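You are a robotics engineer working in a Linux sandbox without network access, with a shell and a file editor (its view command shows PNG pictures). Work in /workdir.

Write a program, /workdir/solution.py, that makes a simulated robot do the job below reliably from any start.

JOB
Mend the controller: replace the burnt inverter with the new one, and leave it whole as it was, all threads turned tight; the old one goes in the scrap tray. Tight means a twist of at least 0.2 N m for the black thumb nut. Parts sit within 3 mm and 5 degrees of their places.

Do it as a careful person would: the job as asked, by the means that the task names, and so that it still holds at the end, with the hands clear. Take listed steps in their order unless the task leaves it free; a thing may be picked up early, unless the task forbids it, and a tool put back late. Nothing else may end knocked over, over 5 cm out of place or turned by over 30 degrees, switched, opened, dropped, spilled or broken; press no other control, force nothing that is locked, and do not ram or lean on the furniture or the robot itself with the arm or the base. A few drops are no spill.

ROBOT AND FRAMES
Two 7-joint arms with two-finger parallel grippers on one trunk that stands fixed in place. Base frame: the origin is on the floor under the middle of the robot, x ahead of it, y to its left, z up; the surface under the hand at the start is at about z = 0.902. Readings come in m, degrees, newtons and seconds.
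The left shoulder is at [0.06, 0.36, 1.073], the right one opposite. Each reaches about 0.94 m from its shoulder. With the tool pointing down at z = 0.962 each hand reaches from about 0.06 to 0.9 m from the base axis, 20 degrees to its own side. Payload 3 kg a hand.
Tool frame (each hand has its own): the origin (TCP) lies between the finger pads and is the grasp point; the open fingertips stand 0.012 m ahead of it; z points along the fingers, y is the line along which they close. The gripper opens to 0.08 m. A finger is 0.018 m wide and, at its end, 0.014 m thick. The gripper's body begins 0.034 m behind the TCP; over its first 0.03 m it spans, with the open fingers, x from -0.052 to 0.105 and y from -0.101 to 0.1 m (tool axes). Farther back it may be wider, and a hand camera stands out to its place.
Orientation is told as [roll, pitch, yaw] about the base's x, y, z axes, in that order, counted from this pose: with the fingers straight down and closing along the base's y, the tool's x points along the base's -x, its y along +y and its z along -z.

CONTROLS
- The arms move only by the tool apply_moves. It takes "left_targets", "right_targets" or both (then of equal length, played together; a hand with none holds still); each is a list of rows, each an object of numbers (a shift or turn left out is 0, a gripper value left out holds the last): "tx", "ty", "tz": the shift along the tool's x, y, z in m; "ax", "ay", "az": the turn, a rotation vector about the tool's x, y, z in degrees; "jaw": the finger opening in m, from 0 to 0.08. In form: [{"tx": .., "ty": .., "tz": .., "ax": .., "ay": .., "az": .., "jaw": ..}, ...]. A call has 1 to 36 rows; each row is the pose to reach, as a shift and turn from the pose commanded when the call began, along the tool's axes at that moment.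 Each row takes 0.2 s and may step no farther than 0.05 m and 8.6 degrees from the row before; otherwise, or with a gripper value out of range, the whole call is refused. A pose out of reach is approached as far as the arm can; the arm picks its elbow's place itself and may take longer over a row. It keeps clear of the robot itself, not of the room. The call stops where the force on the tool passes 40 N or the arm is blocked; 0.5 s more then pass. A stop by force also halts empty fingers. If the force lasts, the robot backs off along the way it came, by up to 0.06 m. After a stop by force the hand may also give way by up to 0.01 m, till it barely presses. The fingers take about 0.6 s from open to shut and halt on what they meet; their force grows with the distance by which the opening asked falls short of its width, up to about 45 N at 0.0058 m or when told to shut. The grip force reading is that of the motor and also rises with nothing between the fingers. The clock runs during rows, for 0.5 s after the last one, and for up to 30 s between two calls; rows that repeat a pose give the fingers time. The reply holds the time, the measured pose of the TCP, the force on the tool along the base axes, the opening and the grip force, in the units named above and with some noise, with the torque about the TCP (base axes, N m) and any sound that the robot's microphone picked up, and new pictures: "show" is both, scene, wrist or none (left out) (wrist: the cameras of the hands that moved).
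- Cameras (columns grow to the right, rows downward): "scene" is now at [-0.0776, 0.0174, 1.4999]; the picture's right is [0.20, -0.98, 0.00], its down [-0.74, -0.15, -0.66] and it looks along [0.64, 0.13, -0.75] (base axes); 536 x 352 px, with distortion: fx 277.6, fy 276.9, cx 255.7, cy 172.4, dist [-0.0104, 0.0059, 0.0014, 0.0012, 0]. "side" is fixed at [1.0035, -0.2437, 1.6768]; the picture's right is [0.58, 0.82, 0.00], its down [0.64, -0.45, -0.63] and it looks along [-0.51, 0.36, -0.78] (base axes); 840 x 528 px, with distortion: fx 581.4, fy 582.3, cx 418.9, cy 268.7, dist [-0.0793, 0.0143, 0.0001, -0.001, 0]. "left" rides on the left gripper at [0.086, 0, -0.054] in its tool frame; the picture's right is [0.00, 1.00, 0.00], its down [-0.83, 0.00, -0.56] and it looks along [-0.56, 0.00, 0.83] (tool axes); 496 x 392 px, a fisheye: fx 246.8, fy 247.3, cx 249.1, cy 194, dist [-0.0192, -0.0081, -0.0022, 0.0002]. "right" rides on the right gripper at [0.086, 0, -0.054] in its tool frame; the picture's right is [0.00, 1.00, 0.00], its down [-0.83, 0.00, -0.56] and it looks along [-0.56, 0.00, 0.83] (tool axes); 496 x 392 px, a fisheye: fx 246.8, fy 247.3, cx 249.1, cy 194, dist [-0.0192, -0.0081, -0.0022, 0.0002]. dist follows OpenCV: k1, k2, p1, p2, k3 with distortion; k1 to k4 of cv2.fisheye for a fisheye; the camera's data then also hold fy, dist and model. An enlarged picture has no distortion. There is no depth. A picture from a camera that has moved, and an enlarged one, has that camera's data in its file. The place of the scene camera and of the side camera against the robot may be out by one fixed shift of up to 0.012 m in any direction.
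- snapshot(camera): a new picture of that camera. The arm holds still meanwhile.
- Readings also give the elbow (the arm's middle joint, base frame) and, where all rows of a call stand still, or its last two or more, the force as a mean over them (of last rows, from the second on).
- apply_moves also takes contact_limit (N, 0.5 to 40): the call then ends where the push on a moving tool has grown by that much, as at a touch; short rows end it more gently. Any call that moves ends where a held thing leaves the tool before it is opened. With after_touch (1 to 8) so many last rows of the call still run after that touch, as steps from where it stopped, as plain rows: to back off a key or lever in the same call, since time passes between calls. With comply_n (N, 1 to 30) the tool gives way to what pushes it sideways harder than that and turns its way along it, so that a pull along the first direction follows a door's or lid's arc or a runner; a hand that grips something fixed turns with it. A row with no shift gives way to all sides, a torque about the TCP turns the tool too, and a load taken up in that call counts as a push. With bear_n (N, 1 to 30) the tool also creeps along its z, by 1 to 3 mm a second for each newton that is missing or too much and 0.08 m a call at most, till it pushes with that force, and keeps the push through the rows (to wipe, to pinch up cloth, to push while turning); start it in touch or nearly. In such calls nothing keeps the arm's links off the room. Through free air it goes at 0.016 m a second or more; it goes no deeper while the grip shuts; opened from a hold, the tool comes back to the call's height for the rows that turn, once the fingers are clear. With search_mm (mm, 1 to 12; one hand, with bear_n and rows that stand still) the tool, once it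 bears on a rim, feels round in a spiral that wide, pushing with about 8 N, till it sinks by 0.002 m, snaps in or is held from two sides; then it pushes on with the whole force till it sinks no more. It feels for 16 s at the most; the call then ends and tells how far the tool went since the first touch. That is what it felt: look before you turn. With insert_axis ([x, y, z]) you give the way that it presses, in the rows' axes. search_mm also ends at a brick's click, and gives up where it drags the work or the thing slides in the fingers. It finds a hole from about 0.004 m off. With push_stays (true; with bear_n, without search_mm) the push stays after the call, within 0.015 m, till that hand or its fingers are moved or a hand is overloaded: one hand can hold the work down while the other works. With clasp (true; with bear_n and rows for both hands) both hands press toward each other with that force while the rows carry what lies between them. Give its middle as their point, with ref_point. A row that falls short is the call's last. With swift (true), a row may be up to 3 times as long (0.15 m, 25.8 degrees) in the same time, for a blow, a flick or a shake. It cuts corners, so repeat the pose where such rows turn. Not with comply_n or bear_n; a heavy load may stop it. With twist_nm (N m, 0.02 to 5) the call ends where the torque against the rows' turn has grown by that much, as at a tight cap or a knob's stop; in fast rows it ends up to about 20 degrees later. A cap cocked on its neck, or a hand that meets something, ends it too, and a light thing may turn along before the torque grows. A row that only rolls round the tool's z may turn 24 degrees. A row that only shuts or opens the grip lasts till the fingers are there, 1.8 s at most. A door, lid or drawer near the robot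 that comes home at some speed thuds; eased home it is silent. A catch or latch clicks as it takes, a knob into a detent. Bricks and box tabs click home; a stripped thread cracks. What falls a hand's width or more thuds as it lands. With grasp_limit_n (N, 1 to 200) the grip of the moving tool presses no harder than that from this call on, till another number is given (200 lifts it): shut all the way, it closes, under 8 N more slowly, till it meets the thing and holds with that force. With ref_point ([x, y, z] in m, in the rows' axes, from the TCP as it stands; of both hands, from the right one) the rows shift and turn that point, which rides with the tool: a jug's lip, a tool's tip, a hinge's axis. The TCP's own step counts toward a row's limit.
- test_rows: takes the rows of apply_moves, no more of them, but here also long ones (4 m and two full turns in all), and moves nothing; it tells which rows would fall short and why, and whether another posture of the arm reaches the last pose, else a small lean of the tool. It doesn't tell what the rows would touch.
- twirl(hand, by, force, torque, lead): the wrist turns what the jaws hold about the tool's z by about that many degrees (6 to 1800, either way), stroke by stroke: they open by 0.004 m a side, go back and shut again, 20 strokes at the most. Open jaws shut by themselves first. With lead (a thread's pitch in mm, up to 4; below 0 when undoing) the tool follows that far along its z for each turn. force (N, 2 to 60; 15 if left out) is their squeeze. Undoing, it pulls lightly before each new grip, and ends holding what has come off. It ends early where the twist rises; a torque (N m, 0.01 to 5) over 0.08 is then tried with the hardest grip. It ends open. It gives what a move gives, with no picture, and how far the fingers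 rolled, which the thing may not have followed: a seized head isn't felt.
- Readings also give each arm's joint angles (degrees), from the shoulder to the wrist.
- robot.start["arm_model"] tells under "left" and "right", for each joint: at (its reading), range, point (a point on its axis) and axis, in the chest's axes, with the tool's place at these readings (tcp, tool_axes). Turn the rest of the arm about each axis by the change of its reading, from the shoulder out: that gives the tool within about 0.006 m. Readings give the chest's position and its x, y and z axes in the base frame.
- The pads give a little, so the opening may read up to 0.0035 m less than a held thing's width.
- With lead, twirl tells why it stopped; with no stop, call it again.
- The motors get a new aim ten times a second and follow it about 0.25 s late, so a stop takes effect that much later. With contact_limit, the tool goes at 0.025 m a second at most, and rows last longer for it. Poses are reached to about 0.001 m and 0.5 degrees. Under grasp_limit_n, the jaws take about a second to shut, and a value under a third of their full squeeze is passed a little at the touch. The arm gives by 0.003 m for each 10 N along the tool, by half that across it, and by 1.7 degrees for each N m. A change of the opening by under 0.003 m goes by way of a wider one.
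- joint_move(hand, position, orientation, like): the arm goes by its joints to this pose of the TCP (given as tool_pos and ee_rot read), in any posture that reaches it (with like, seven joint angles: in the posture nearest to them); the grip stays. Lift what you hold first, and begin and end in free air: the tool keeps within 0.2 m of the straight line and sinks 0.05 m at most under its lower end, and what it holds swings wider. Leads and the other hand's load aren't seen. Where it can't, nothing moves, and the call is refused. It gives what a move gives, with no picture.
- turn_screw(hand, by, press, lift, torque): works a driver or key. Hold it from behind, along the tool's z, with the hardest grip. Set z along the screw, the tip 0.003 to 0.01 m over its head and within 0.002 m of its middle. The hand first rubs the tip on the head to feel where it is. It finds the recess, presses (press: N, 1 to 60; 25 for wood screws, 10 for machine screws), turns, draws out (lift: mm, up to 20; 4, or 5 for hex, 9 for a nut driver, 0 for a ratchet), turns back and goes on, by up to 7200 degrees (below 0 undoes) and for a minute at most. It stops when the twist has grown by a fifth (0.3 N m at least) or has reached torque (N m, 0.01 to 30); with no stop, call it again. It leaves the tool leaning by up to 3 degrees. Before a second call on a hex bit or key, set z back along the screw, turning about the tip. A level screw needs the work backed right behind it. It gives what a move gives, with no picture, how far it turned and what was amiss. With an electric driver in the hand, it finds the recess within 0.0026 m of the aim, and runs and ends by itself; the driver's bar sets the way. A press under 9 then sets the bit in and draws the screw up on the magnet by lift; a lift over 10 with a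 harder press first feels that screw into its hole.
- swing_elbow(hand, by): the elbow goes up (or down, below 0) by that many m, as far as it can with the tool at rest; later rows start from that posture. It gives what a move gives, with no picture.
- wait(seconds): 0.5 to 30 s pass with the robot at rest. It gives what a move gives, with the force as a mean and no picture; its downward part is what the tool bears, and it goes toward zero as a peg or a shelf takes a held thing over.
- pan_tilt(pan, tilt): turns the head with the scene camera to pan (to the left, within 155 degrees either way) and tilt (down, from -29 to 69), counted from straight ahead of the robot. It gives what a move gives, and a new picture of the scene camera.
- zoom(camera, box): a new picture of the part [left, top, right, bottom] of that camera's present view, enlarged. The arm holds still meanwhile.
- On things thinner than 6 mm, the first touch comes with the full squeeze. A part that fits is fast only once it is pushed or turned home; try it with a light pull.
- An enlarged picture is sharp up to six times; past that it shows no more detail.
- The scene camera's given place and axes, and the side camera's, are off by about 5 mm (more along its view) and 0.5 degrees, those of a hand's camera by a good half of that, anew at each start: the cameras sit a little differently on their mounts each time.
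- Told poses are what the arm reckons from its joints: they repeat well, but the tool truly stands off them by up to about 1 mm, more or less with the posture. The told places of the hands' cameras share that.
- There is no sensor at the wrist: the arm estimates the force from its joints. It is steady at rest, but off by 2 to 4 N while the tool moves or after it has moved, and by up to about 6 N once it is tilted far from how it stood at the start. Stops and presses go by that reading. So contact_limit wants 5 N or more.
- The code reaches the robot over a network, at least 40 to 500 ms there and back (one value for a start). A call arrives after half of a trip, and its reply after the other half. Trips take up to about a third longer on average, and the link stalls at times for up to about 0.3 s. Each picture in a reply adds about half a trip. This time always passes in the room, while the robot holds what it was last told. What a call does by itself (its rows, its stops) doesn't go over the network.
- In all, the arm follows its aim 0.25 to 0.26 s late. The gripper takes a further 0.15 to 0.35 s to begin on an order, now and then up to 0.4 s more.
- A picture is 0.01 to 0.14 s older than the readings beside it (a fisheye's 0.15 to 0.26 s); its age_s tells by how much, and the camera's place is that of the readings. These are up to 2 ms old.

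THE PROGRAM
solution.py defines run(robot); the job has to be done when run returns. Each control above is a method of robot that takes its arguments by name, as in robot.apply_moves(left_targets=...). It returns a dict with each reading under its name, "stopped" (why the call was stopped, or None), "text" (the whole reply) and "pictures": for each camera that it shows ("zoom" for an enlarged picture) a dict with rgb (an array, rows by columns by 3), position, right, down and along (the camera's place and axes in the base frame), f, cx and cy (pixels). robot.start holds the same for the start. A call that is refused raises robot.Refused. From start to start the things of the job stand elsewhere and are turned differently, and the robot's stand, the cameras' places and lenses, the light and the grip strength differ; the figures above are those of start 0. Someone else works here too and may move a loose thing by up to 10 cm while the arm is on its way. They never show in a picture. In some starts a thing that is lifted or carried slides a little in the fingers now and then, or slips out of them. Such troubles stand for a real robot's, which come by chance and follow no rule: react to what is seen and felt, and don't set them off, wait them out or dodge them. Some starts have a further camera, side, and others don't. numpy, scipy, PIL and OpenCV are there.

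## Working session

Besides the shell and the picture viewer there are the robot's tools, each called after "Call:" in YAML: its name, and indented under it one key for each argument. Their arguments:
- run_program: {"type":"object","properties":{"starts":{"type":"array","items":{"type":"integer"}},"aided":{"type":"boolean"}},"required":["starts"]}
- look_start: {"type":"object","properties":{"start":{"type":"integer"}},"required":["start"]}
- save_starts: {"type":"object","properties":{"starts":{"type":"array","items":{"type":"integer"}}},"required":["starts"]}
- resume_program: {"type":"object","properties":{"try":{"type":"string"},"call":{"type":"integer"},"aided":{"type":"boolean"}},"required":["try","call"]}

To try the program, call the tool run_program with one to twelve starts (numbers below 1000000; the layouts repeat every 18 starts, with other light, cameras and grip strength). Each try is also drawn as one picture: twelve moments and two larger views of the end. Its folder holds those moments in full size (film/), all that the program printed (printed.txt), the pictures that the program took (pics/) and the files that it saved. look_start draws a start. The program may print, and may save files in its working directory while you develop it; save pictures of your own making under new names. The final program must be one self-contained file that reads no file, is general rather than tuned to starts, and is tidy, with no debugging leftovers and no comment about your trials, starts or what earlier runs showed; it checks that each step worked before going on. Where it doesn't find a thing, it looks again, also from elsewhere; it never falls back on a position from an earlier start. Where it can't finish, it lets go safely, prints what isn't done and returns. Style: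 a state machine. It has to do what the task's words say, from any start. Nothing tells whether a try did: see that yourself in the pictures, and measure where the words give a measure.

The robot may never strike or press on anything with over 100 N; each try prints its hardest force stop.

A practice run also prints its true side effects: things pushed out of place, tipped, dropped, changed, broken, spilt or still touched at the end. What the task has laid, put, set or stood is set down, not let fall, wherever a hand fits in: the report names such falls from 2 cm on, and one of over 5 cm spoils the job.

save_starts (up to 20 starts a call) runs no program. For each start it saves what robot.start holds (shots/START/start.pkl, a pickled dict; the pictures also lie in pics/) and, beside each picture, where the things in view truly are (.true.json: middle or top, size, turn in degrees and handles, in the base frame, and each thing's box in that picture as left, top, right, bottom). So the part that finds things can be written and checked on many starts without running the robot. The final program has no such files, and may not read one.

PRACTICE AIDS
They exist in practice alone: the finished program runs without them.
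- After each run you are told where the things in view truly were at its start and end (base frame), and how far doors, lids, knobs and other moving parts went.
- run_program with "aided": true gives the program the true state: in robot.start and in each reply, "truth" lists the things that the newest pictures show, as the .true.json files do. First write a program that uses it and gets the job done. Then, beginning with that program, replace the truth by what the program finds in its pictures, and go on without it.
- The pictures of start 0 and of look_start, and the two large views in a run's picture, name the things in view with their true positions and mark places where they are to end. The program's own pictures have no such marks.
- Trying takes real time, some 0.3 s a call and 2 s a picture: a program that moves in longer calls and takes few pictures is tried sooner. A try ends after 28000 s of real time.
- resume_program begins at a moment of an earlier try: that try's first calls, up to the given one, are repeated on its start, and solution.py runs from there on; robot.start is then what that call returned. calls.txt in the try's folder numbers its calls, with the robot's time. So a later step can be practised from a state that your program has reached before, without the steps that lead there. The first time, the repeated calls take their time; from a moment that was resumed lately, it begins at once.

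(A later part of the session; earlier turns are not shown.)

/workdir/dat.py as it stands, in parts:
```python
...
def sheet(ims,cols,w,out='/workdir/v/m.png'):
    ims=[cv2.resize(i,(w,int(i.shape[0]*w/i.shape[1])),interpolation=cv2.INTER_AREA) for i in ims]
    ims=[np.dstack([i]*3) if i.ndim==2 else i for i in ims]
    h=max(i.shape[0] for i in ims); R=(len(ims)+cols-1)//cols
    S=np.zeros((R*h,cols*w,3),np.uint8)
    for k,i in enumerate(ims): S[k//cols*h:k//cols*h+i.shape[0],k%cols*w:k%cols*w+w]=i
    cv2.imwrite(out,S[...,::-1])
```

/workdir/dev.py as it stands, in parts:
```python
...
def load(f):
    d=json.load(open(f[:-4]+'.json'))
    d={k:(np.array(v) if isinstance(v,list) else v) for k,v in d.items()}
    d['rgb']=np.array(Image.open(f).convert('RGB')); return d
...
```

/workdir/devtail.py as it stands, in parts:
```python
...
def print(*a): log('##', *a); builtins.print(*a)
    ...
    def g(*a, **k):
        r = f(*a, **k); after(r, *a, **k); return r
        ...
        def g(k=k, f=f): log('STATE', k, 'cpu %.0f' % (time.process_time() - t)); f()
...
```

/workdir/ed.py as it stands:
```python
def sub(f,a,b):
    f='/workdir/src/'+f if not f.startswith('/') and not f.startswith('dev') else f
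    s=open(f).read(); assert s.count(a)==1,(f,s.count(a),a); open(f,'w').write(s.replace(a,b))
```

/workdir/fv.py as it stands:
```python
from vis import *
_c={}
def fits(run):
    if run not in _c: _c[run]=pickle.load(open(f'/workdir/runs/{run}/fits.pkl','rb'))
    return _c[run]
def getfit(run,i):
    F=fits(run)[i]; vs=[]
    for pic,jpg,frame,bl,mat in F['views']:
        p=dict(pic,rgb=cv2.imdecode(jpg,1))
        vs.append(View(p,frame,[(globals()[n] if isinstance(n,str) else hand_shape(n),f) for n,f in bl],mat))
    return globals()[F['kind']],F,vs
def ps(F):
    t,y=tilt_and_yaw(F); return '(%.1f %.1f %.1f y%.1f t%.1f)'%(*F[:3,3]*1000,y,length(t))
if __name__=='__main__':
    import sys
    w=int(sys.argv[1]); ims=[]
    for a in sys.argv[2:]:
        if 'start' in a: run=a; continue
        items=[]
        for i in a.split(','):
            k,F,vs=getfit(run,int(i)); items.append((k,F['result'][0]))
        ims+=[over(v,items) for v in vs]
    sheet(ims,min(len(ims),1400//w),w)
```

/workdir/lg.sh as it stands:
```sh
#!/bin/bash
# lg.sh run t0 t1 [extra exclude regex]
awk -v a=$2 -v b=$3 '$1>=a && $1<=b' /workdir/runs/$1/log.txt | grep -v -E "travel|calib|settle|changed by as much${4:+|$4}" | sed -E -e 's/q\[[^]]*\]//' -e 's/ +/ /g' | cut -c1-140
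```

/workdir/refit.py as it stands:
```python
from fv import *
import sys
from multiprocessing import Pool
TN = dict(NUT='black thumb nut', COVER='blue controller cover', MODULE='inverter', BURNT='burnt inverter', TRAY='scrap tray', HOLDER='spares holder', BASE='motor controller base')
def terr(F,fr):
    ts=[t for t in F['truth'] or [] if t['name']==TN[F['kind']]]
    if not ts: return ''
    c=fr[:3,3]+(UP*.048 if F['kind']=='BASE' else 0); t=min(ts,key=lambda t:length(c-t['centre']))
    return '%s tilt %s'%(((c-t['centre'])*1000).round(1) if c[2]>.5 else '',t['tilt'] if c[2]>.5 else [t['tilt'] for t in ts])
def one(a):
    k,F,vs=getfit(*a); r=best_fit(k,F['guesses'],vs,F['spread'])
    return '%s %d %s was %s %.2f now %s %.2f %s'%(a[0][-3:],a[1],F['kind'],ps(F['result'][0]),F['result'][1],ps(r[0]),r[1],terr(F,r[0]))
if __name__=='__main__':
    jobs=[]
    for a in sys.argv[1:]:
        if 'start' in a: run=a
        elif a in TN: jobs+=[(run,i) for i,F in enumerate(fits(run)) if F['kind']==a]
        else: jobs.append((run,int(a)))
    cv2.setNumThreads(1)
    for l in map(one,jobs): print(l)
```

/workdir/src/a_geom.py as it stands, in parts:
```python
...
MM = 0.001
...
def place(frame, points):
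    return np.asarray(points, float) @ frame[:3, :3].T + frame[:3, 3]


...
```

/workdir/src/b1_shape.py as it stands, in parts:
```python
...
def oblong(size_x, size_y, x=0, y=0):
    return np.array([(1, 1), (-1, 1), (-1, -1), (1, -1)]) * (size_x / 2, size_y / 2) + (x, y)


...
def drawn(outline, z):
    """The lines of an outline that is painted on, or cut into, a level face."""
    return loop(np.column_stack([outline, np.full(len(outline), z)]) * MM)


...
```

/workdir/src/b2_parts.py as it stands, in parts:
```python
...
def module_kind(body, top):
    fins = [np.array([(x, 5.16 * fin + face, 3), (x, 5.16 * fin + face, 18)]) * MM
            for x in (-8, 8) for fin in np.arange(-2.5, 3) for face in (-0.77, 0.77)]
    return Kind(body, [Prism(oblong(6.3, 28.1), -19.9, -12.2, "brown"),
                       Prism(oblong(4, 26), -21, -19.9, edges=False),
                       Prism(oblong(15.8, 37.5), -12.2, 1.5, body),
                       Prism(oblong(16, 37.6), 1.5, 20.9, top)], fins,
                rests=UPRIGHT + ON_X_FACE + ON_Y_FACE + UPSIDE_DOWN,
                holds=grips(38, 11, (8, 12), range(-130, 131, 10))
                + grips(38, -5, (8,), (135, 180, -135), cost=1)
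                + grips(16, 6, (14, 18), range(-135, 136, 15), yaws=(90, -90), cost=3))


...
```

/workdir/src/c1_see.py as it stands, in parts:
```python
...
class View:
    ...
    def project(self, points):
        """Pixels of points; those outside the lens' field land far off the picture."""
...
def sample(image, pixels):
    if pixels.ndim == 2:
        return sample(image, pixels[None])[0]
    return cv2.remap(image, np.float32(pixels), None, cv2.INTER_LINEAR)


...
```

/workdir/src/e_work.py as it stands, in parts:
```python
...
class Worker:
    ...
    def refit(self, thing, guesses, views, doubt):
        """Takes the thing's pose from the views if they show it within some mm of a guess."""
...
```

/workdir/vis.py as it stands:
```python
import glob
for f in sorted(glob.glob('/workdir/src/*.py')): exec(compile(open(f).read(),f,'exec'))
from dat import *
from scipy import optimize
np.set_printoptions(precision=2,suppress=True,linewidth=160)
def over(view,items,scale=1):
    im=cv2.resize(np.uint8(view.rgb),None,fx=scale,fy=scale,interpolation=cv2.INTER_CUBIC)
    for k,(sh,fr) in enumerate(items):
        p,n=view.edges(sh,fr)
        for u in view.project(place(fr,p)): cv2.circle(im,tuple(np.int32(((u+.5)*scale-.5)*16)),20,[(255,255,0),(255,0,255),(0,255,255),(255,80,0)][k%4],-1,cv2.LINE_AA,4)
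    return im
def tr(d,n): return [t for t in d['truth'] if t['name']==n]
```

```bash
cd /workdir && python fv.py 640 019_start3 72 72,73
```

```text
(no output)
```

View /workdir/v/m.png

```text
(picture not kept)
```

```bash
cd /workdir && cat > t1.py <<'E'
from fv import *
k,F,vs=getfit('019_start3',72); fr=F['result'][0]; v=vs[0]
z,y=np.mgrid[23:-15:381j,-21:21:421j]
a=sample(v.rgb,v.project(place(fr,np.dstack([np.full_like(z,8*np.sign(fr[0,0])),y,z])*MM)))
k,F,vs=getfit('019_start3',34); fr=F['result'][0]; v=vs[0]
x,y2=np.mgrid[-19:19:381j,-21:21:421j]
b=sample(v.rgb,v.project(place(fr,np.dstack([x,y2,np.full_like(x,20.9)])*MM)))
from scipy.signal import find_peaks
def pk(p,c): g=abs(np.gradient(ndimage.gaussian_filter1d(p,1))); i,_=find_peaks(g,height=g.max()*.12); return c[i].round(1)
print('side z',pk(a.mean(2)[:,60:360].mean(1),z[:,0])); print('side y',pk(a.mean(2)[80:150].mean(0),y[0]))
print('top x',pk(b.mean(2)[:,70:350].mean(1),x[:,0])); print('top y',pk(b.mean(2)[140:155].mean(0),y2[0]))
sheet([np.uint8(a),np.uint8(b)],2,421)
E
python t1.py
```

```text
side z [ 21.9  21.5  21.   20.4  19.3   5.5 -12.2 -14.8]
side y [-19.  -17.5 -16.4 -13.8 -12.2 -11.5  -8.5  -7.1  -6.6  -3.3  -1.9   1.5   1.8   3.3   6.4   7.    8.5  11.3  11.7  12.2  13.7  16.2  16.7  17.4  18.9]
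top x [-7.8 -7.4 -6.5 -2.1 -1.4 -0.4  0.2  1.3  1.9  6.5  7.   8. ]
top y [-18.1 -16.3  17.7  18.5  19.1  19.5]
```

```bash
cd /workdir && python - <<'E'
from ed import sub
sub('b2_parts.py','''    fins = [np.array([(x, 5.16 * fin + face, 3), (x, 5.16 * fin + face, 18)]) * MM
            for x in (-8, 8) for fin in np.arange(-2.5, 3) for face in (-0.77, 0.77)]
''','''    faces = [5.16 * fin + face for fin in np.arange(-2.5, 3) for face in (-0.77, 0.77)] + [-17.45, 17.45]
    lines = [np.array([(x, y, 3), (x, y, 18)]) * MM for x in (-8, 8) for y in faces]
    lines += [np.array([(x, -17, 19.3), (x, 17, 19.3)]) * MM for x in (-8, 8)] + drawn(oblong(13, 34), 21)
''')
sub('b2_parts.py',"20.9, top)], fins,","20.9, top)], lines,")
E
python refit.py 019_start3 34 35 37 38 39 40 56 72 73 74 75 33; grep -n -B12 -A3 '## ' runs/019_start5/log.txt | grep -v calib| sed -E 's/ +/ /g' | cut -c1-130 | head -42; tail -32 runs/019_start5/calls.txt | cut -c1-150 | head -5
```

```text
rt3 34 MODULE was (747.4 120.7 922.4 y38.4 t0.0) 0.42 now (747.4 120.7 922.7 y38.3 t0.0) 0.55 [-0.6 -1.3 -0.3] tilt 0
rt3 35 MODULE was (746.5 119.9 922.0 y38.2 t3.0) 0.60 now (747.8 120.8 922.6 y38.4 t1.0) 0.55 [-0.2 -1.2 -0.4] tilt 0
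rt3 37 MODULE was (-2.3 -0.1 17.9 y175.4 t176.3) 0.68 now (-2.6 -0.1 18.0 y-178.9 t177.8) 0.60  tilt [0, 3]
rt3 38 MODULE was (-1.9 -0.0 20.4 y166.3 t177.8) 0.65 now (-1.9 -0.0 19.8 y-123.1 t179.3) 0.59  tilt [0, 3]
rt3 39 MODULE was (645.0 -2.5 948.0 y92.1 t0.0) 0.39 now (645.0 -3.8 948.1 y92.3 t0.0) 0.48 [ 0.  -1.8 -0.9] tilt 2
rt3 40 MODULE was (645.0 -4.8 944.7 y92.7 t2.2) 0.58 now (645.1 -1.5 949.0 y92.5 t6.1) 0.55 [0.1 0.5 0. ] tilt 2
rt3 56 MODULE was (0.5 -0.2 18.6 y112.3 t179.5) 0.60 now (0.5 -0.2 18.0 y166.1 t176.1) 0.62  tilt [11, 4]
rt3 72 MODULE was (0.4 -0.1 18.4 y-176.1 t177.2) 0.67 now (0.4 -0.1 18.3 y-168.1 t177.4) 0.69  tilt [0, 3]
rt3 73 MODULE was (0.7 -0.1 18.6 y147.7 t179.5) 0.64 now (0.6 -0.2 18.3 y-179.9 t177.1) 0.67  tilt [0, 0]
rt3 74 MODULE was (749.3 60.6 948.5 y58.1 t0.0) 0.37 now (748.4 59.2 946.2 y59.1 t0.0) 0.56 [-0.6 -1.8 -2.8] tilt 3
rt3 75 MODULE was (747.6 58.6 947.5 y59.1 t3.1) 0.61 now (749.5 60.4 948.3 y59.2 t4.5) 0.55 [ 0.5 -0.6 -0.7] tilt 3
rt3 33 BURNT was (0.6 -0.1 19.6 y29.2 t179.2) 0.65 now (0.5 0.0 19.7 y-16.2 t179.5) 0.56  tilt [0]
75- 262.2 travel l (804.8 200.1 1042.9 y66.9 t0.5) q[ 30 49 -33 55 24 82 70] w35.4 F[ 0.9 -1.4 -1.8]
76- 264.1 travel l (771.2 139.6 1023.1 y66.9 t0.5) q[ 38 44 -33 67 22 75 74] w35.4 F[ 0.2 0.4 -0.8]
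77- 264.1 fit#13 NUT n1 v2 (770.3 139.7 908.0 y58.8 t0.1) like 0.63 err [ 0.28 0.71 -0.95] yaw 89.0 tilt 0
78- 264.1 fit#14 NUT n1 v2 (770.2 139.8 908.1 y59.1 t0.6) like 0.64 err [ 0.24 0.77 -0.94] yaw 89.0 tilt 0
79- 264.1 STATE take the cover off cpu 13
80- 269.0 travel l (690.8 73.3 1043.5 y-37.3 t0.2) q[ 40 28 -19 85 10 68 -18] w35.4 F[ 0.2 0.8 -1. ]
81- 270.9 travel l (630.9 108.5 1023.0 y-37.8 t0.3) q[ 42 16 -20 105 6 59 -18] w35.4 F[-0.1 1.3 -2.2]
82- 270.9 fit#15 COVER n1 v2 (631.1 109.2 951.9 y142.4 t0.0) like 0.80 err [ 0.1 -0.77 -1.14] yaw -37.0 tilt 0
83- 273.8 travel l (631.1 109.4 1023.1 y-37.4 t0.2) q[ 42 16 -20 105 7 60 -18] w75.4 F[ 1.4 -0.6 -1.9]
84- 277.3 lower l (631.6 109.4 972.6 y-37.4 t0.2) q[ 41 20 -19 108 8 53 -19] w75.4 F[ 0.6 0.2 -1.1]
85- 279.8 settle [-0.1 -0.33 0.04] 0.4
86- 281.6 seize l (631.0 109.0 973.0 y-37.9 t0.3) q[ 41 20 -19 109 8 53 -19] w57.8 F[-1.2 0.4 -1.2]
87: 284.2 ## take the cover off: there is no room to set the cover down
88- 287.7 travel l (609.2 339.7 1059.4 y0.1 t0.0) q[ 30 1 -28 119 1 60 2] w57.8 F[-0.4 -1.5 -2.6]
89- 287.7 fit#16 COVER n6 v1 (-0.2 -0.1 21.3 y178.3 t179.5) like 0.75 
90- 287.7 load [-0.19 -0.07 21.35] (609.4 339.6 1038.1 y-179.5 t0.5) err [ 0.39 0.63 -0.95] yaw 1.0 tilt 0
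--
125- 344.4 travel l (583.1 145.3 1057.0 y-37.6 t45.4) q[ 49 -5 -20 138 72 5 -79] w79.8 F[ 0.6 -1.1 -2.7]
126- 344.4 fit#31 BASE n1 v1 (632.5 107.0 900.6 y142.7 t0.0) like 0.73 err [ 1.48 -2. -1.43] yaw -37.0 tilt 0
127- 347.8 travel l (573.8 151.4 1057.1 y-37.1 t44.7) q[ 48 -7 -20 141 68 4 -75] w27.6 F[-1.7 -1.3 -2.2]
128- 352.1 lower l (584.4 144.4 985.7 y-37.4 t45.3) q[ 50 5 -22 133 107 8 -112] w27.6 F[-0.2 0.5 -2.1]
129- 355.9 settle [ 0.45 -0.46 -0.47] 0.2
130- 357.4 wrench [-1.5 -1. -2.1] [ 0.14 -0.13 0.28] w27.6 yaw -37.3 err [ -4.8 -117.2 76.1] yaw 90.0 tilt 0
131- 360.2 wrench [ 0.5 0.8 -1.5] [ 0.06 -0.3 0.29] w7.5 yaw -37.3 err [ -4.6 -116.7 76.1] yaw 90.0 tilt 0
132- 362.9 wrench [-6.9 2.6 11.6] [ 0.02 -0.11 0.2 ] w7.5 yaw -37.4 err [ -4.6 -116.8 76.1] yaw 90.0 tilt 0
133- 365.7 wrench [-3.8 2.6 14. ] [0.16 0.22 0.26] w7.5 yaw -37.3 err [ -4.6 -116.8 76. ] yaw 90.0 tilt 0
134- 367.0 press l (585.4 143.2 984.9 y-37.3 t45.4) q[ 50 5 -22 132 107 8 -113] w7.5 F[-3.5 0. 15.8]
135- 371.8 travel r (587.2 60.8 1044.5 y142.7 t0.4) q[ 21 25 22 90 -10 66 -98] w80.0 F[-1.6 -0.8 -0.1]
136- 375.1 >> right hand out of reach, approached as far as the arm can: row 3 (row 3: the arm would meet the other arm; short by 
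137: 375.1 ## pull the burnt inverter: the right arm falls short of its goal
138- 379.7 let_go l (574.5 152.3 1051.8 y-37.3 t45.2) q[ 48 -6 -20 140 74 5 -82] w19.5 F[ 0.8 1.1 -2.8]
139- 386.3 let_go r (638.3 88.9 1046.8 y143.1 t0.1) q[ -3 66 84 66 -66 94 -80] w80.0 F[-0.8 1.9 -0.7]
140- 401.8 travel l (760.2 208.8 1202.4 y-125.1 t15.1) q[ 18 29 -4 60 -12 85 -109] w80.0 F[ 1.1 -0.8 0.3]
--
161- 426.4 travel l (582.8 145.7 1057.1 y-37.1 t45.3) q[ 27 -5 1 138 74 6 -80] w80.0 F[-0.9 -1.3 -2.8]
162- 426.4 fit#43 BASE n1 v1 (630.9 108.0 900.4 y142.6 t0.0) like 0.71 err [ 0.86 -1.05 -1.64] yaw -37.0 tilt 0
163- 429.6 travel l (571.7 152.5 1057.1 y-37.5 t44.9) q[ 27 -7 1 140 73 7 -80] w28.4 F[ 0.9 0.8 -2. ]
164- 433.8 lower l (583.7 144.6 985.6 y-37.5 t44.9) q[ 28 5 0 132 106 6 -112] w28.4 F[ 0.2 -1.4 -2.2]
165- 437.6 settle [ 0.4 -0.8 0.44] 0.1
166- 439.1 wrench [-0.7 -0.6 -2.7] [-0.05 -0.22 0.35] w28.4 yaw -37.5 err [ -6.4 -116.3 76.7] yaw 90.0 tilt 0
167- 442.0 wrench [-0.6 1.4 -1.5] [-0.22 -0.24 0.09] w7.6 yaw -37.4 err [ -6.9 -115.9 76.6] yaw 90.0 tilt 0
168- 444.7 wrench [-5.4 3.7 7.6] [-0.29 -0.31 0.16] w7.6 yaw -37.5 err [ -6.9 -115.9 76.6] yaw 90.0 tilt 0
349 656.4 s zoom
350 656.8 s zoom
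351 657.1 s zoom
352 660.2 s apply_moves
353 663.5 s apply_moves
```

View /workdir/runs/019_start5/film.png

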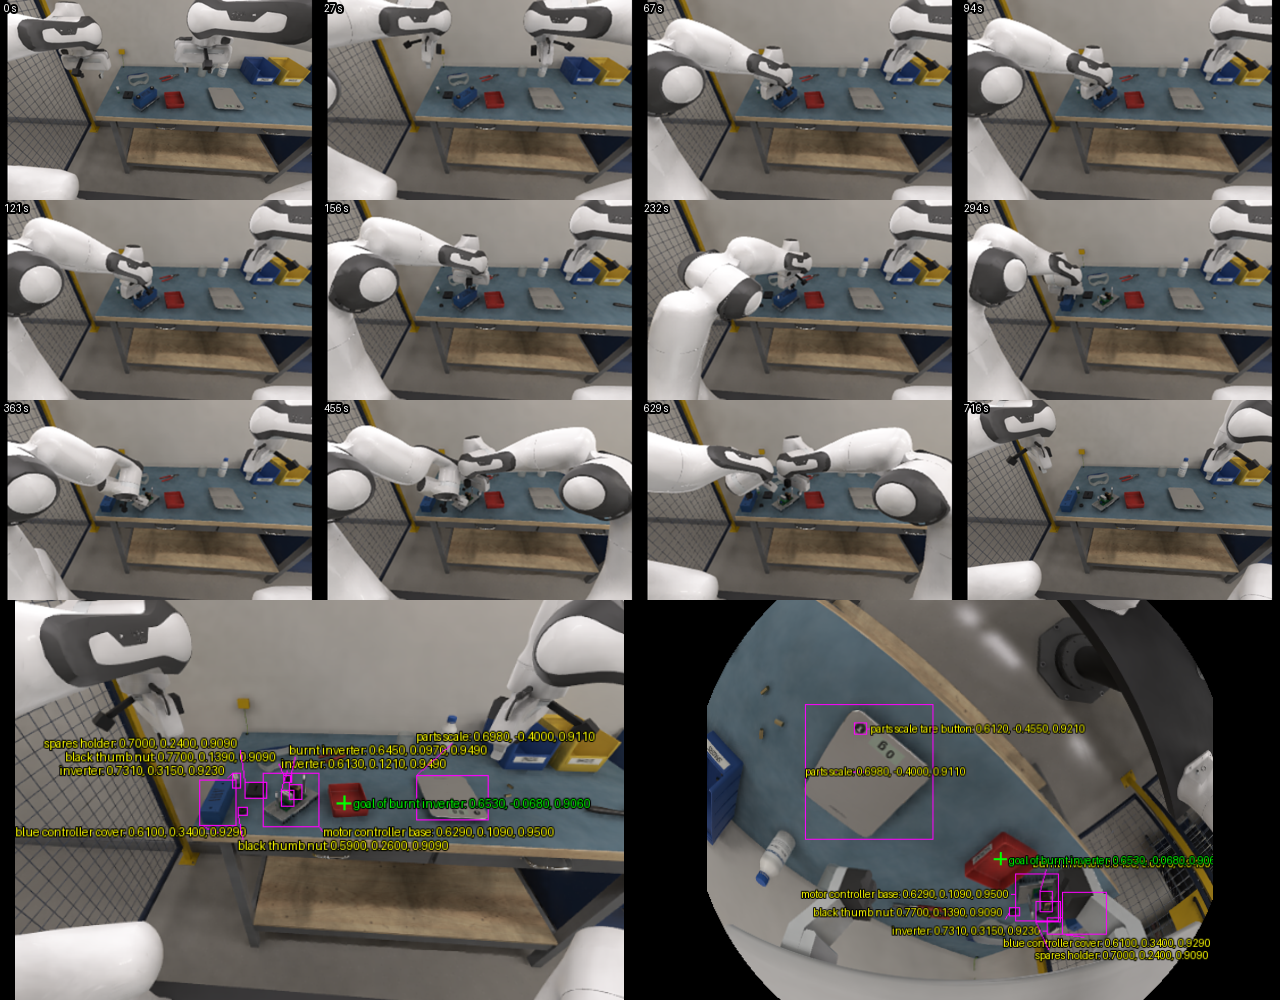

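```bash
cd /workdir
grep -n '## ' runs/019_start9/log.txt; ./lg.sh 019_start9 520 1100 'fit#.* n1 v2.*t0.[1-9]|let_go|n6 v1|wrench|TRAY|HOLDER' | sed -E 's/ F\[.*\]$//' | head -90
```

```text
262: 649.1 ## do the nuts up tight: the nut is not tight on the cover
381: 832.0 ## do the nuts up tight: the thumb nut does not go into its place
477:1072.2 ## The controller is mended.
 524.0 stroke r (742.7 -55.3 1000.5 y-62.5 t0.1) w23.8
 530.7 stroke r (742.4 -54.9 999.6 y-47.1 t0.2) w25.6
 537.5 stroke r (742.2 -55.4 998.9 y-62.6 t0.1) w23.8
 544.2 stroke r (741.9 -54.8 998.2 y-47.1 t0.2) w25.2
 550.8 stroke r (742.3 -54.3 997.0 y-62.1 t0.1) w23.8
 557.6 stroke r (742.1 -54.7 996.2 y-47.4 t0.3) w25.2
 564.1 stroke r (742.3 -55.2 995.9 y-62.4 t0.3) w23.8
 570.9 stroke r (742.4 -54.9 994.9 y-47.4 t0.1) w25.2
 584.6 press r (742.2 -54.5 994.6 y92.9 t0.2) w24.8
 649.1 fit#48 NUT n1 v2 (742.2 -54.6 986.9 y90.1 t0.0) like 0.45 err [ 0.21 -0.59 -0.09] yaw -150.0 tilt 0
 649.1 ## do the nuts up tight: the nut is not tight on the cover
 670.2 fit#50 COVER n1 v2 (739.0 -115.1 950.9 y88.3 t0.0) like 0.66 err [-0.98 -2.14 -2.13] yaw -92.0 tilt 0
 670.2 fit#51 NUT n1 v2 (741.4 -55.6 985.2 y85.8 t0.0) like 0.43 err [-0.56 -1.56 -1.77] yaw -150.0 tilt 0
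 670.2 STATE do the nuts up tight cpu 26
 680.3 fit#57 NUT n1 v2 (741.9 -54.2 986.3 y89.7 t0.0) like 0.50 err [-0.14 -0.21 -0.65] yaw -150.0 tilt 0
 685.4 lower r (741.6 -53.6 994.0 y179.6 t0.2) w40.7
 693.9 stroke r (741.8 -51.8 994.4 y-45.5 t0.2) w23.8
 701.4 stroke r (741.9 -54.7 992.9 y-60.2 t0.4) w25.2
 714.5 press r (742.9 -54.5 992.3 y80.4 t0.1) w23.8
 724.5 fit#59 NUT n1 v2 (742.9 -55.6 986.7 y87.5 t0.0) like 0.53 err [-0.05 -0.58 -0.25] yaw 148.0 tilt 0
 724.5 fit#60 NUT n1 v2 (742.9 -55.6 986.7 y87.5 t0.0) like 0.53 err [-0.05 -0.58 -0.25] yaw 148.0 tilt 0
 737.1 lower r (630.5 -241.0 916.1 y60.2 t0.3) w42.1
 741.1 seize r (630.5 -240.8 917.1 y59.7 t0.2) w24.1
 748.1 fit#63 COVER n1 v2 (744.0 -115.9 952.5 y83.8 t0.0) like 0.35 err [ 8.97 -1.87 -0.54] yaw -97.0 tilt 0
 749.4 load [-1. -0.16 8.87] (738.3 -175.4 1018.7 y178.9 t0.5) err [ 0.35 -0.36 -0.28] yaw 29.0 tilt 0
 752.4 lower r (736.4 -176.7 1016.8 y57.7 t0.5) w24.1
 752.4 load [-0.8 -0.16 8.78] (737.0 -176.2 1008.0 y178.0 t0.3) err [ 0.02 -1.16 0.02] yaw 28.0 tilt 0
 758.0 touch True r (736.5 -176.5 1013.6 y58.2 t0.5) w24.1 F[-0.6 -0.6 1.5] dz 14.9
 759.1 load [-0.87 -0.16 8.81] (738.2 -175.9 1007.9 y178.9 t0.2) err [ 0.16 0.08 -0.1 ] yaw 29.0 tilt 0
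 764.6 touch True r (735.7 -176.6 1013.5 y57.7 t0.5) w24.1 F[ 0.1 -0.5 1.5] dz 14.8
 765.8 load [-0.87 -0.16 8.81] (736.4 -175.6 1008.4 y178.4 t0.4) err [ 0.35 -0.61 -0.61] yaw 28.0 tilt 0
 771.1 touch True r (737.2 -177.9 1013.3 y57.7 t0.5) w24.1 F[-0.5 -1.2 1.5] dz 14.6
 772.2 load [-0.87 -0.16 8.81] (737.9 -176.9 1008.8 y178.4 t0.4) err [-0.15 0.09 -0.21] yaw 28.0 tilt 0
 778.2 touch True r (739.2 -176.5 1010.5 y57.7 t0.5) w24.1 F[0. 1.6 1.8] dz 11.8
 779.4 load [-0.87 -0.16 8.81] (737.9 -175.5 1008.2 y178.4 t0.3) err [-0.09 -0.47 -0.8 ] yaw 28.0 tilt 1
 784.8 touch True r (737.6 -175.1 1013.2 y57.7 t0.6) w24.1 F[-0.6 -0.4 1.2] dz 14.5
 785.9 load [-0.61 -0.15 8.66] (736.8 -174.2 1009.0 y178.2 t0.4) err [-0.24 -0.19 0.04] yaw 28.0 tilt 1
 791.4 touch True r (735.4 -175.8 1013.6 y57.7 t0.5) w24.1 F[-0.5 0.1 1.1] dz 15.1
 792.5 load [-0.61 -0.15 8.66] (735.3 -175.8 1007.7 y178.2 t0.3) err [ 0.28 -0.82 -0.25] yaw 29.0 tilt 1
 795.7 touch True r (735.5 -178.3 1013.4 y58.1 t0.5) w24.1 F[-0.5 -1.2 1.4] dz 14.9
 796.9 load [-1.14 -0.16 8.98] (736.4 -176.2 1007.5 y178.8 t0.3) err [ 0.42 -0.21 -0.47] yaw 29.0 tilt 0
 800.2 touch True r (736.5 -178.8 1013.4 y57.6 t0.5) w24.1 F[-0.7 -0.9 1.4] dz 14.5
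 801.4 load [-1.14 -0.16 8.98] (737.6 -178.2 1007.9 y178.3 t0.3) err [ 0.64 -0.21 -1.08] yaw 28.0 tilt 0
 807.2 touch True r (739.0 -178.3 1010.4 y57.6 t0.2) w24.1 F[ 0. -0.4 2.8] dz 11.5
 808.3 load [-1.14 -0.16 8.98] (738.8 -177.4 1007.8 y178.7 t0.1) err [-0.22 -0.45 -1.18] yaw 29.0 tilt 0
 814.2 touch True r (739.2 -176.9 1010.3 y58.0 t0.2) w24.1 F[0.3 0.4 0.1] dz 11.4
 815.4 load [-0.68 -0.18 8.7 ] (739.7 -176.6 1008.2 y179.1 t0.5) err [-0.26 -0.64 -0.8 ] yaw 29.0 tilt 0
 821.3 touch True r (738.8 -174.8 1010.1 y56.5 t0.4) w23.8 F[2.1 0. 0.7] dz 11.5
 822.5 load [-0.73 -0.19 8.8 ] (738.5 -174.0 1008.4 y178.7 t0.1) err [ 0.5 -0.05 -0.6 ] yaw 29.0 tilt 0
 826.8 touch True r (737.0 -174.3 1013.2 y56.5 t0.4) w23.8 F[ 0.5 -0.8 1.7] dz 14.5
 828.0 load [-0.73 -0.19 8.8 ] (737.5 -173.4 1008.6 y178.6 t0.2) err [ 0.46 -0.42 -0.4 ] yaw 29.0 tilt 0
 830.9 touch True r (735.7 -174.4 1013.4 y56.9 t0.4) w23.8 F[0.6 1.3 2.4] dz 14.7
 832.0 ## do the nuts up tight: the thumb nut does not go into its place
 835.2 load [-0.73 -0.19 8.8 ] (630.0 -160.3 1018.7 y150.1 t0.2) err [ 0.04 -0.31 -0.3 ] yaw 0.0 tilt 0
 840.7 lower r (629.0 -160.3 925.0 y28.4 t0.1) w23.8
 843.6 touch True r (629.0 -159.9 917.5 y28.0 t0.1) w23.8 F[0.3 0.3 1.5] dz 3.7
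 871.3 fit#81 COVER n1 v2 (733.7 -115.6 951.0 y83.2 t0.0) like 0.65 err [-1.31 -1.65 -1.98] yaw -97.0 tilt 0
 871.3 STATE do the nuts up tight cpu 33
 888.8 lower r (628.9 -159.9 916.7 y30.2 t0.2) w41.8
 894.0 seize r (628.9 -159.4 915.7 y30.2 t0.4) w24.1
 900.8 fit#88 COVER n1 v2 (735.0 -115.0 952.5 y83.5 t0.0) like 0.69 err [-0.05 -0.95 -0.5 ] yaw -97.0 tilt 0
 902.1 load [-0.31 -0.19 7.06] (728.9 -175.8 1019.6 y144.1 t0.6) err [-0.11 -0.76 -0.36] yaw -6.0 tilt 1
 905.2 lower r (728.3 -174.6 1015.8 y22.2 t1.2) w24.1
 905.2 load [-0.44 -0.16 7.11] (728.8 -174.7 1008.7 y142.7 t0.5) err [ 0.82 -0.72 -0.31] yaw -7.0 tilt 1
 911.9 touch True r (728.5 -175.1 1001.2 y22.7 t0.6) w24.1 F[1. 0.6 1. ] dz 4.1
 926.6 lower r (727.6 -174.4 1001.7 y174.2 t0.4) w41.0
 934.0 stroke r (728.2 -175.5 1001.9 y-51.5 t0.4) w25.6
 940.4 stroke r (728.0 -175.3 1001.0 y-66.5 t0.1) w23.8
 947.2 stroke r (727.8 -175.4 1000.4 y-51.7 t0.1) w25.2
 953.9 stroke r (727.9 -175.0 999.3 y-66.8 t0.2) w23.8
 960.6 stroke r (728.0 -175.7 998.6 y-51.7 t0.1) w25.2
 967.1 stroke r (728.1 -175.8 997.7 y-66.5 t0.2) w23.8
 973.7 stroke r (728.0 -175.5 997.4 y-51.7 t0.2) w25.2
 980.3 stroke r (727.5 -175.3 996.2 y-66.9 t0.3) w23.8
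 987.0 stroke r (727.5 -175.2 995.7 y-51.9 t0.3) w25.2
1000.5 press r (727.6 -175.1 995.4 y88.7 t0.2) w24.8
1064.7 fit#93 NUT n1 v2 (727.9 -175.5 987.1 y86.7 t0.0) like 0.54 err [-0.13 -0.49 0.14] yaw 26.0 tilt 0
1064.7 STATE put the controller back cpu 35
1072.2 ## The controller is mended.
1072.2 END cpu 35
```

```bash
cd /workdir && ./lg.sh 019_start9 570 1100 | grep wrench | sed -E 's/err \[[^]]*\] yaw (.*) tilt.*/\1/; s/wrench \[ ?[^ ]+ [^ ]+ ([^] ]+) ?\] \[ ?[^ ]+ [^ ]+ ([^] ]+) ?\]/\1 \2/; s/yaw //' | awk '{printf "%s F%s M%s %s h%s n%s |", int($1),int($2),$3,$4,int($5),int($6); if (NR%4==0) print ""}'
```

```text
575 F0 M-0.07 w36.4 h92 n-38 |578 F1 M-0.03 w24.8 h92 n-38 |580 F7 M-0.05 w24.8 h92 n-38 |583 F10 M-0.03 w24.8 h92 n-38 |
587 F12 M-0.27 w24.8 h87 n-44 |590 F12 M-0.08 w24.8 h81 n-50 |593 F11 M-0.05 w24.8 h75 n-55 |596 F13 M-0.04 w24.8 h69 n-61 |
599 F13 M-0.02 w24.8 h63 n-67 |602 F11 M-0.1 w24.8 h57 n-73 |605 F10 M-0.23 w24.8 h51 n-79 |608 F14 M-0.13 w24.8 h45 n-85 |
611 F12 M-0.02 w24.8 h39 n-91 |614 F12 M-0.09 w24.8 h33 n-97 |617 F12 M-0.17 w24.8 h27 n-103 |620 F13 M-0.06 w24.8 h21 n-109 |
623 F13 M0.02 w24.8 h15 n-114 |626 F12 M-0.08 w24.8 h9 n-120 |629 F12 M-0.24 w24.8 h3 n-127 |632 F13 M-0.13 w24.8 h-2 n-132 |
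635 F13 M-0.09 w24.8 h-8 n-138 |638 F11 M-0.05 w24.8 h-14 n-144 |641 F13 M-0.15 w24.8 h-20 n-150 |705 F0 M-0.19 w36.0 h79 n153 |
708 F0 M-0.07 w24.1 h80 n153 |710 F6 M0.21 w24.1 h80 n153 |713 F10 M0.06 w23.8 h80 n153 |717 F13 M0.34 w24.1 h74 n148 |
992 F0 M-0.24 w36.4 h88 n138 |994 F0 M-0.28 w24.8 h88 n138 |996 F8 M-0.33 w24.8 h88 n138 |999 F10 M-0.29 w24.8 h88 n138 |
1003 F13 M-0.17 w24.8 h82 n132 |1006 F11 M-0.21 w24.8 h76 n126 |1009 F12 M-0.09 w24.8 h71 n121 |1012 F11 M-0.07 w24.8 h64 n115 |
1015 F13 M-0.04 w24.8 h58 n109 |1018 F11 M-0.17 w24.8 h53 n103 |1021 F12 M-0.19 w24.8 h46 n97 |1024 F13 M-0.02 w24.8 h41 n91 |
1027 F13 M-0.13 w24.8 h34 n85 |1030 F15 M-0.1 w24.8 h28 n80 |1033 F11 M-0.16 w24.8 h22 n73 |1036 F11 M-0.03 w24.8 h16 n68 |
1039 F11 M-0.11 w24.8 h11 n62 |1042 F11 M0. w24.8 h4 n56 |1045 F12 M-0.16 w24.8 h-1 n50 |1048 F9 M-0.09 w24.8 h-7 n44 |
1051 F10 M-0.18 w24.8 h-13 n38 |1054 F10 M-0.05 w24.8 h-19 n32 |1057 F11 M-0.12 w24.8 h-25 n26 |
```

```bash
cd /workdir && python - <<'E'
import pickle,numpy as np
np.set_printoptions(precision=3,suppress=True)
s=pickle.load(open('shots/0/start.pkl','rb'))
for n in ('left','right'):
    m=s['arm_model'][n]
    for k in range(7): print(n,k+1,m['at'][k],m['range'][k],np.array(m['point'][k]),np.array(m['axis'][k]))
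    print(m['tcp'])
import json,glob
for i in range(18):
    T={}
    for f in glob.glob(f'shots/{i}/**/*.true.json',recursive=True):
        d=json.load(open(f)); d=d if isinstance(d,list) else d.get('things',d)
        for t in d: T[t['name']]=t
    print(i,*['%s %s y%s'%(n[:4],np.round(T[n]['centre'][:2],2),T[n]['yaw']) for n in ('blue controller cover','inverter','scrap tray','spares holder') if n in T])
E
grep -h "short" runs/019_start5/log.txt | head -3
```

```text
left 1 3.96 [-164.0, 164.0] [0.06 0.36 0.  ] [ 0.  0. -1.]
left 2 -6.36 [-99.0, 99.0] [0.06 0.36 0.  ] [0.069 0.998 0.   ]
left 3 4.3 [-164.0, 164.0] [0.025 0.362 0.314] [ 0.111 -0.008 -0.994]
left 4 105.89 [6.0, 174.0] [0.106 0.351 0.323] [0.143 0.99  0.008]
left 5 0.46 [-164.0, 164.0] [0.494 0.294 0.341] [-0.976  0.14   0.166]
left 6 80.45 [-33.0, 179.0] [0.494 0.294 0.341] [0.142 0.99  0.   ]
left 7 8.22 [-209.0, 119.0] [0.582 0.282 0.234] [-0. -0.  1.]
[0.5817, 0.2818, 0.1338]
right 1 4.66 [-164.0, 164.0] [ 0.06 -0.36  0.  ] [0. 0. 1.]
right 2 5.35 [-99.0, 99.0] [ 0.06 -0.36  0.  ] [-0.081  0.997  0.   ]
right 3 3.0 [-164.0, 164.0] [ 0.089 -0.358  0.315] [0.093 0.008 0.996]
right 4 84.31 [6.0, 174.0] [ 0.171 -0.347  0.307] [-0.133  0.991  0.005]
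right 5 -0.27 [-164.0, 164.0] [ 0.551 -0.296  0.392] [0.991 0.133 0.006]
right 6 90.42 [-33.0, 179.0] [ 0.551 -0.296  0.392] [-0.133  0.991  0.   ]
right 7 7.67 [-209.0, 119.0] [ 0.638 -0.284  0.285] [-0.001 -0.    -1.   ]
[0.6379, -0.2843, 0.1846]
0 blue [0.6  0.05] y-98.0 inve [0.7  0.09] y-119.0 scra [ 0.71 -0.14] y160.0 spar [0.7  0.19] y-90.0
1 blue [0.67 0.  ] y-125.0 inve [0.74 0.14] y-100.0 scra [ 0.71 -0.22] y-90.0 spar [0.7  0.19] y-90.0
2 blue [0.64 0.  ] y-79.0 inve [ 0.82 -0.  ] y-25.0 scra [ 0.71 -0.22] y-90.0 spar [0.7  0.19] y-90.0
3 blue [0.64 0.02] y-88.0 inve [0.75 0.12] y38.0 scra [ 0.71 -0.22] y-90.0 spar [0.7  0.19] y-90.0
4 blue [ 0.72 -0.01] y-94.0 inve [0.59 0.17] y-21.0 scra [ 0.71 -0.22] y-90.0 spar [0.7  0.19] y-90.0
5 blue [0.63 0.11] y-37.0 inve [0.73 0.32] y115.0 scra [ 0.65 -0.07] y8.0 spar [0.7  0.24] y-90.0
6 blue [0.69 0.05] y-92.0 inve [ 0.78 -0.02] y-23.0 scra [ 0.71 -0.16] y-90.0 spar [0.7  0.24] y-90.0
7 blue [0.76 0.01] y-93.0 inve [0.81 0.15] y-34.0 scra [ 0.8  -0.19] y8.0 spar [0.75 0.14] y-90.0
8 blue [0.66 0.05] y-53.0 inve [0.54 0.19] y-148.0 scra [ 0.68 -0.15] y172.0 spar [0.7  0.19] y-90.0
9 blue [ 0.74 -0.11] y-91.0 inve [ 0.66 -0.05] y-19.0 scra [ 0.76 -0.32] y-90.0 spar [0.75 0.09] y-90.0
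10 blue [0.62 0.07] y-103.0 inve [0.8  0.09] y148.0 scra [ 0.71 -0.12] y-90.0 spar [0.7  0.29] y-90.0
11 blue [ 0.66 -0.  ] y-65.0 inve [0.62 0.14] y-121.0 scra [ 0.71 -0.22] y-90.0 spar [0.7  0.19] y-90.0
12 blue [0.66 0.04] y-91.0 inve [ 0.83 -0.  ] y-65.0 scra [ 0.72 -0.13] y0.0 spar [0.7  0.19] y-90.0
13 blue [0.74 0.06] y-56.0 inve [0.8  0.32] y-18.0 scra [ 0.81 -0.16] y-90.0
14 blue [0.74 0.1 ] y-103.0 inve [0.76 0.34] y-130.0 scra [ 0.76 -0.16] y-90.0 spar [0.75 0.24] y-90.0
15 blue [0.65 0.06] y-54.0 inve [0.8  0.02] y20.0 scra [ 0.71 -0.12] y-90.0 spar [0.7  0.29] y-90.0
16 blue [0.65 0.14] y-109.0 inve [0.84 0.1 ] y118.0 scra [ 0.71 -0.12] y-90.0 spar [0.7  0.29] y-90.0
17 blue [0.65 0.01] y-49.0 inve [0.63 0.2 ] y-46.0 scra [ 0.71 -0.22] y-90.0 spar [0.7  0.19] y-90.0
 375.1    >> right hand out of reach, approached as far as the arm can: row 3 (row 3: the arm would meet the other arm; short by 0.012 m and 0.0 degrees)
 375.1 ## pull the burnt inverter: the right arm falls short of its goal
 457.9    >> right hand out of reach, approached as far as the arm can: row 3 (row 3: the arm would meet the other arm; short by 0.012 m and 0.0 degrees)
```

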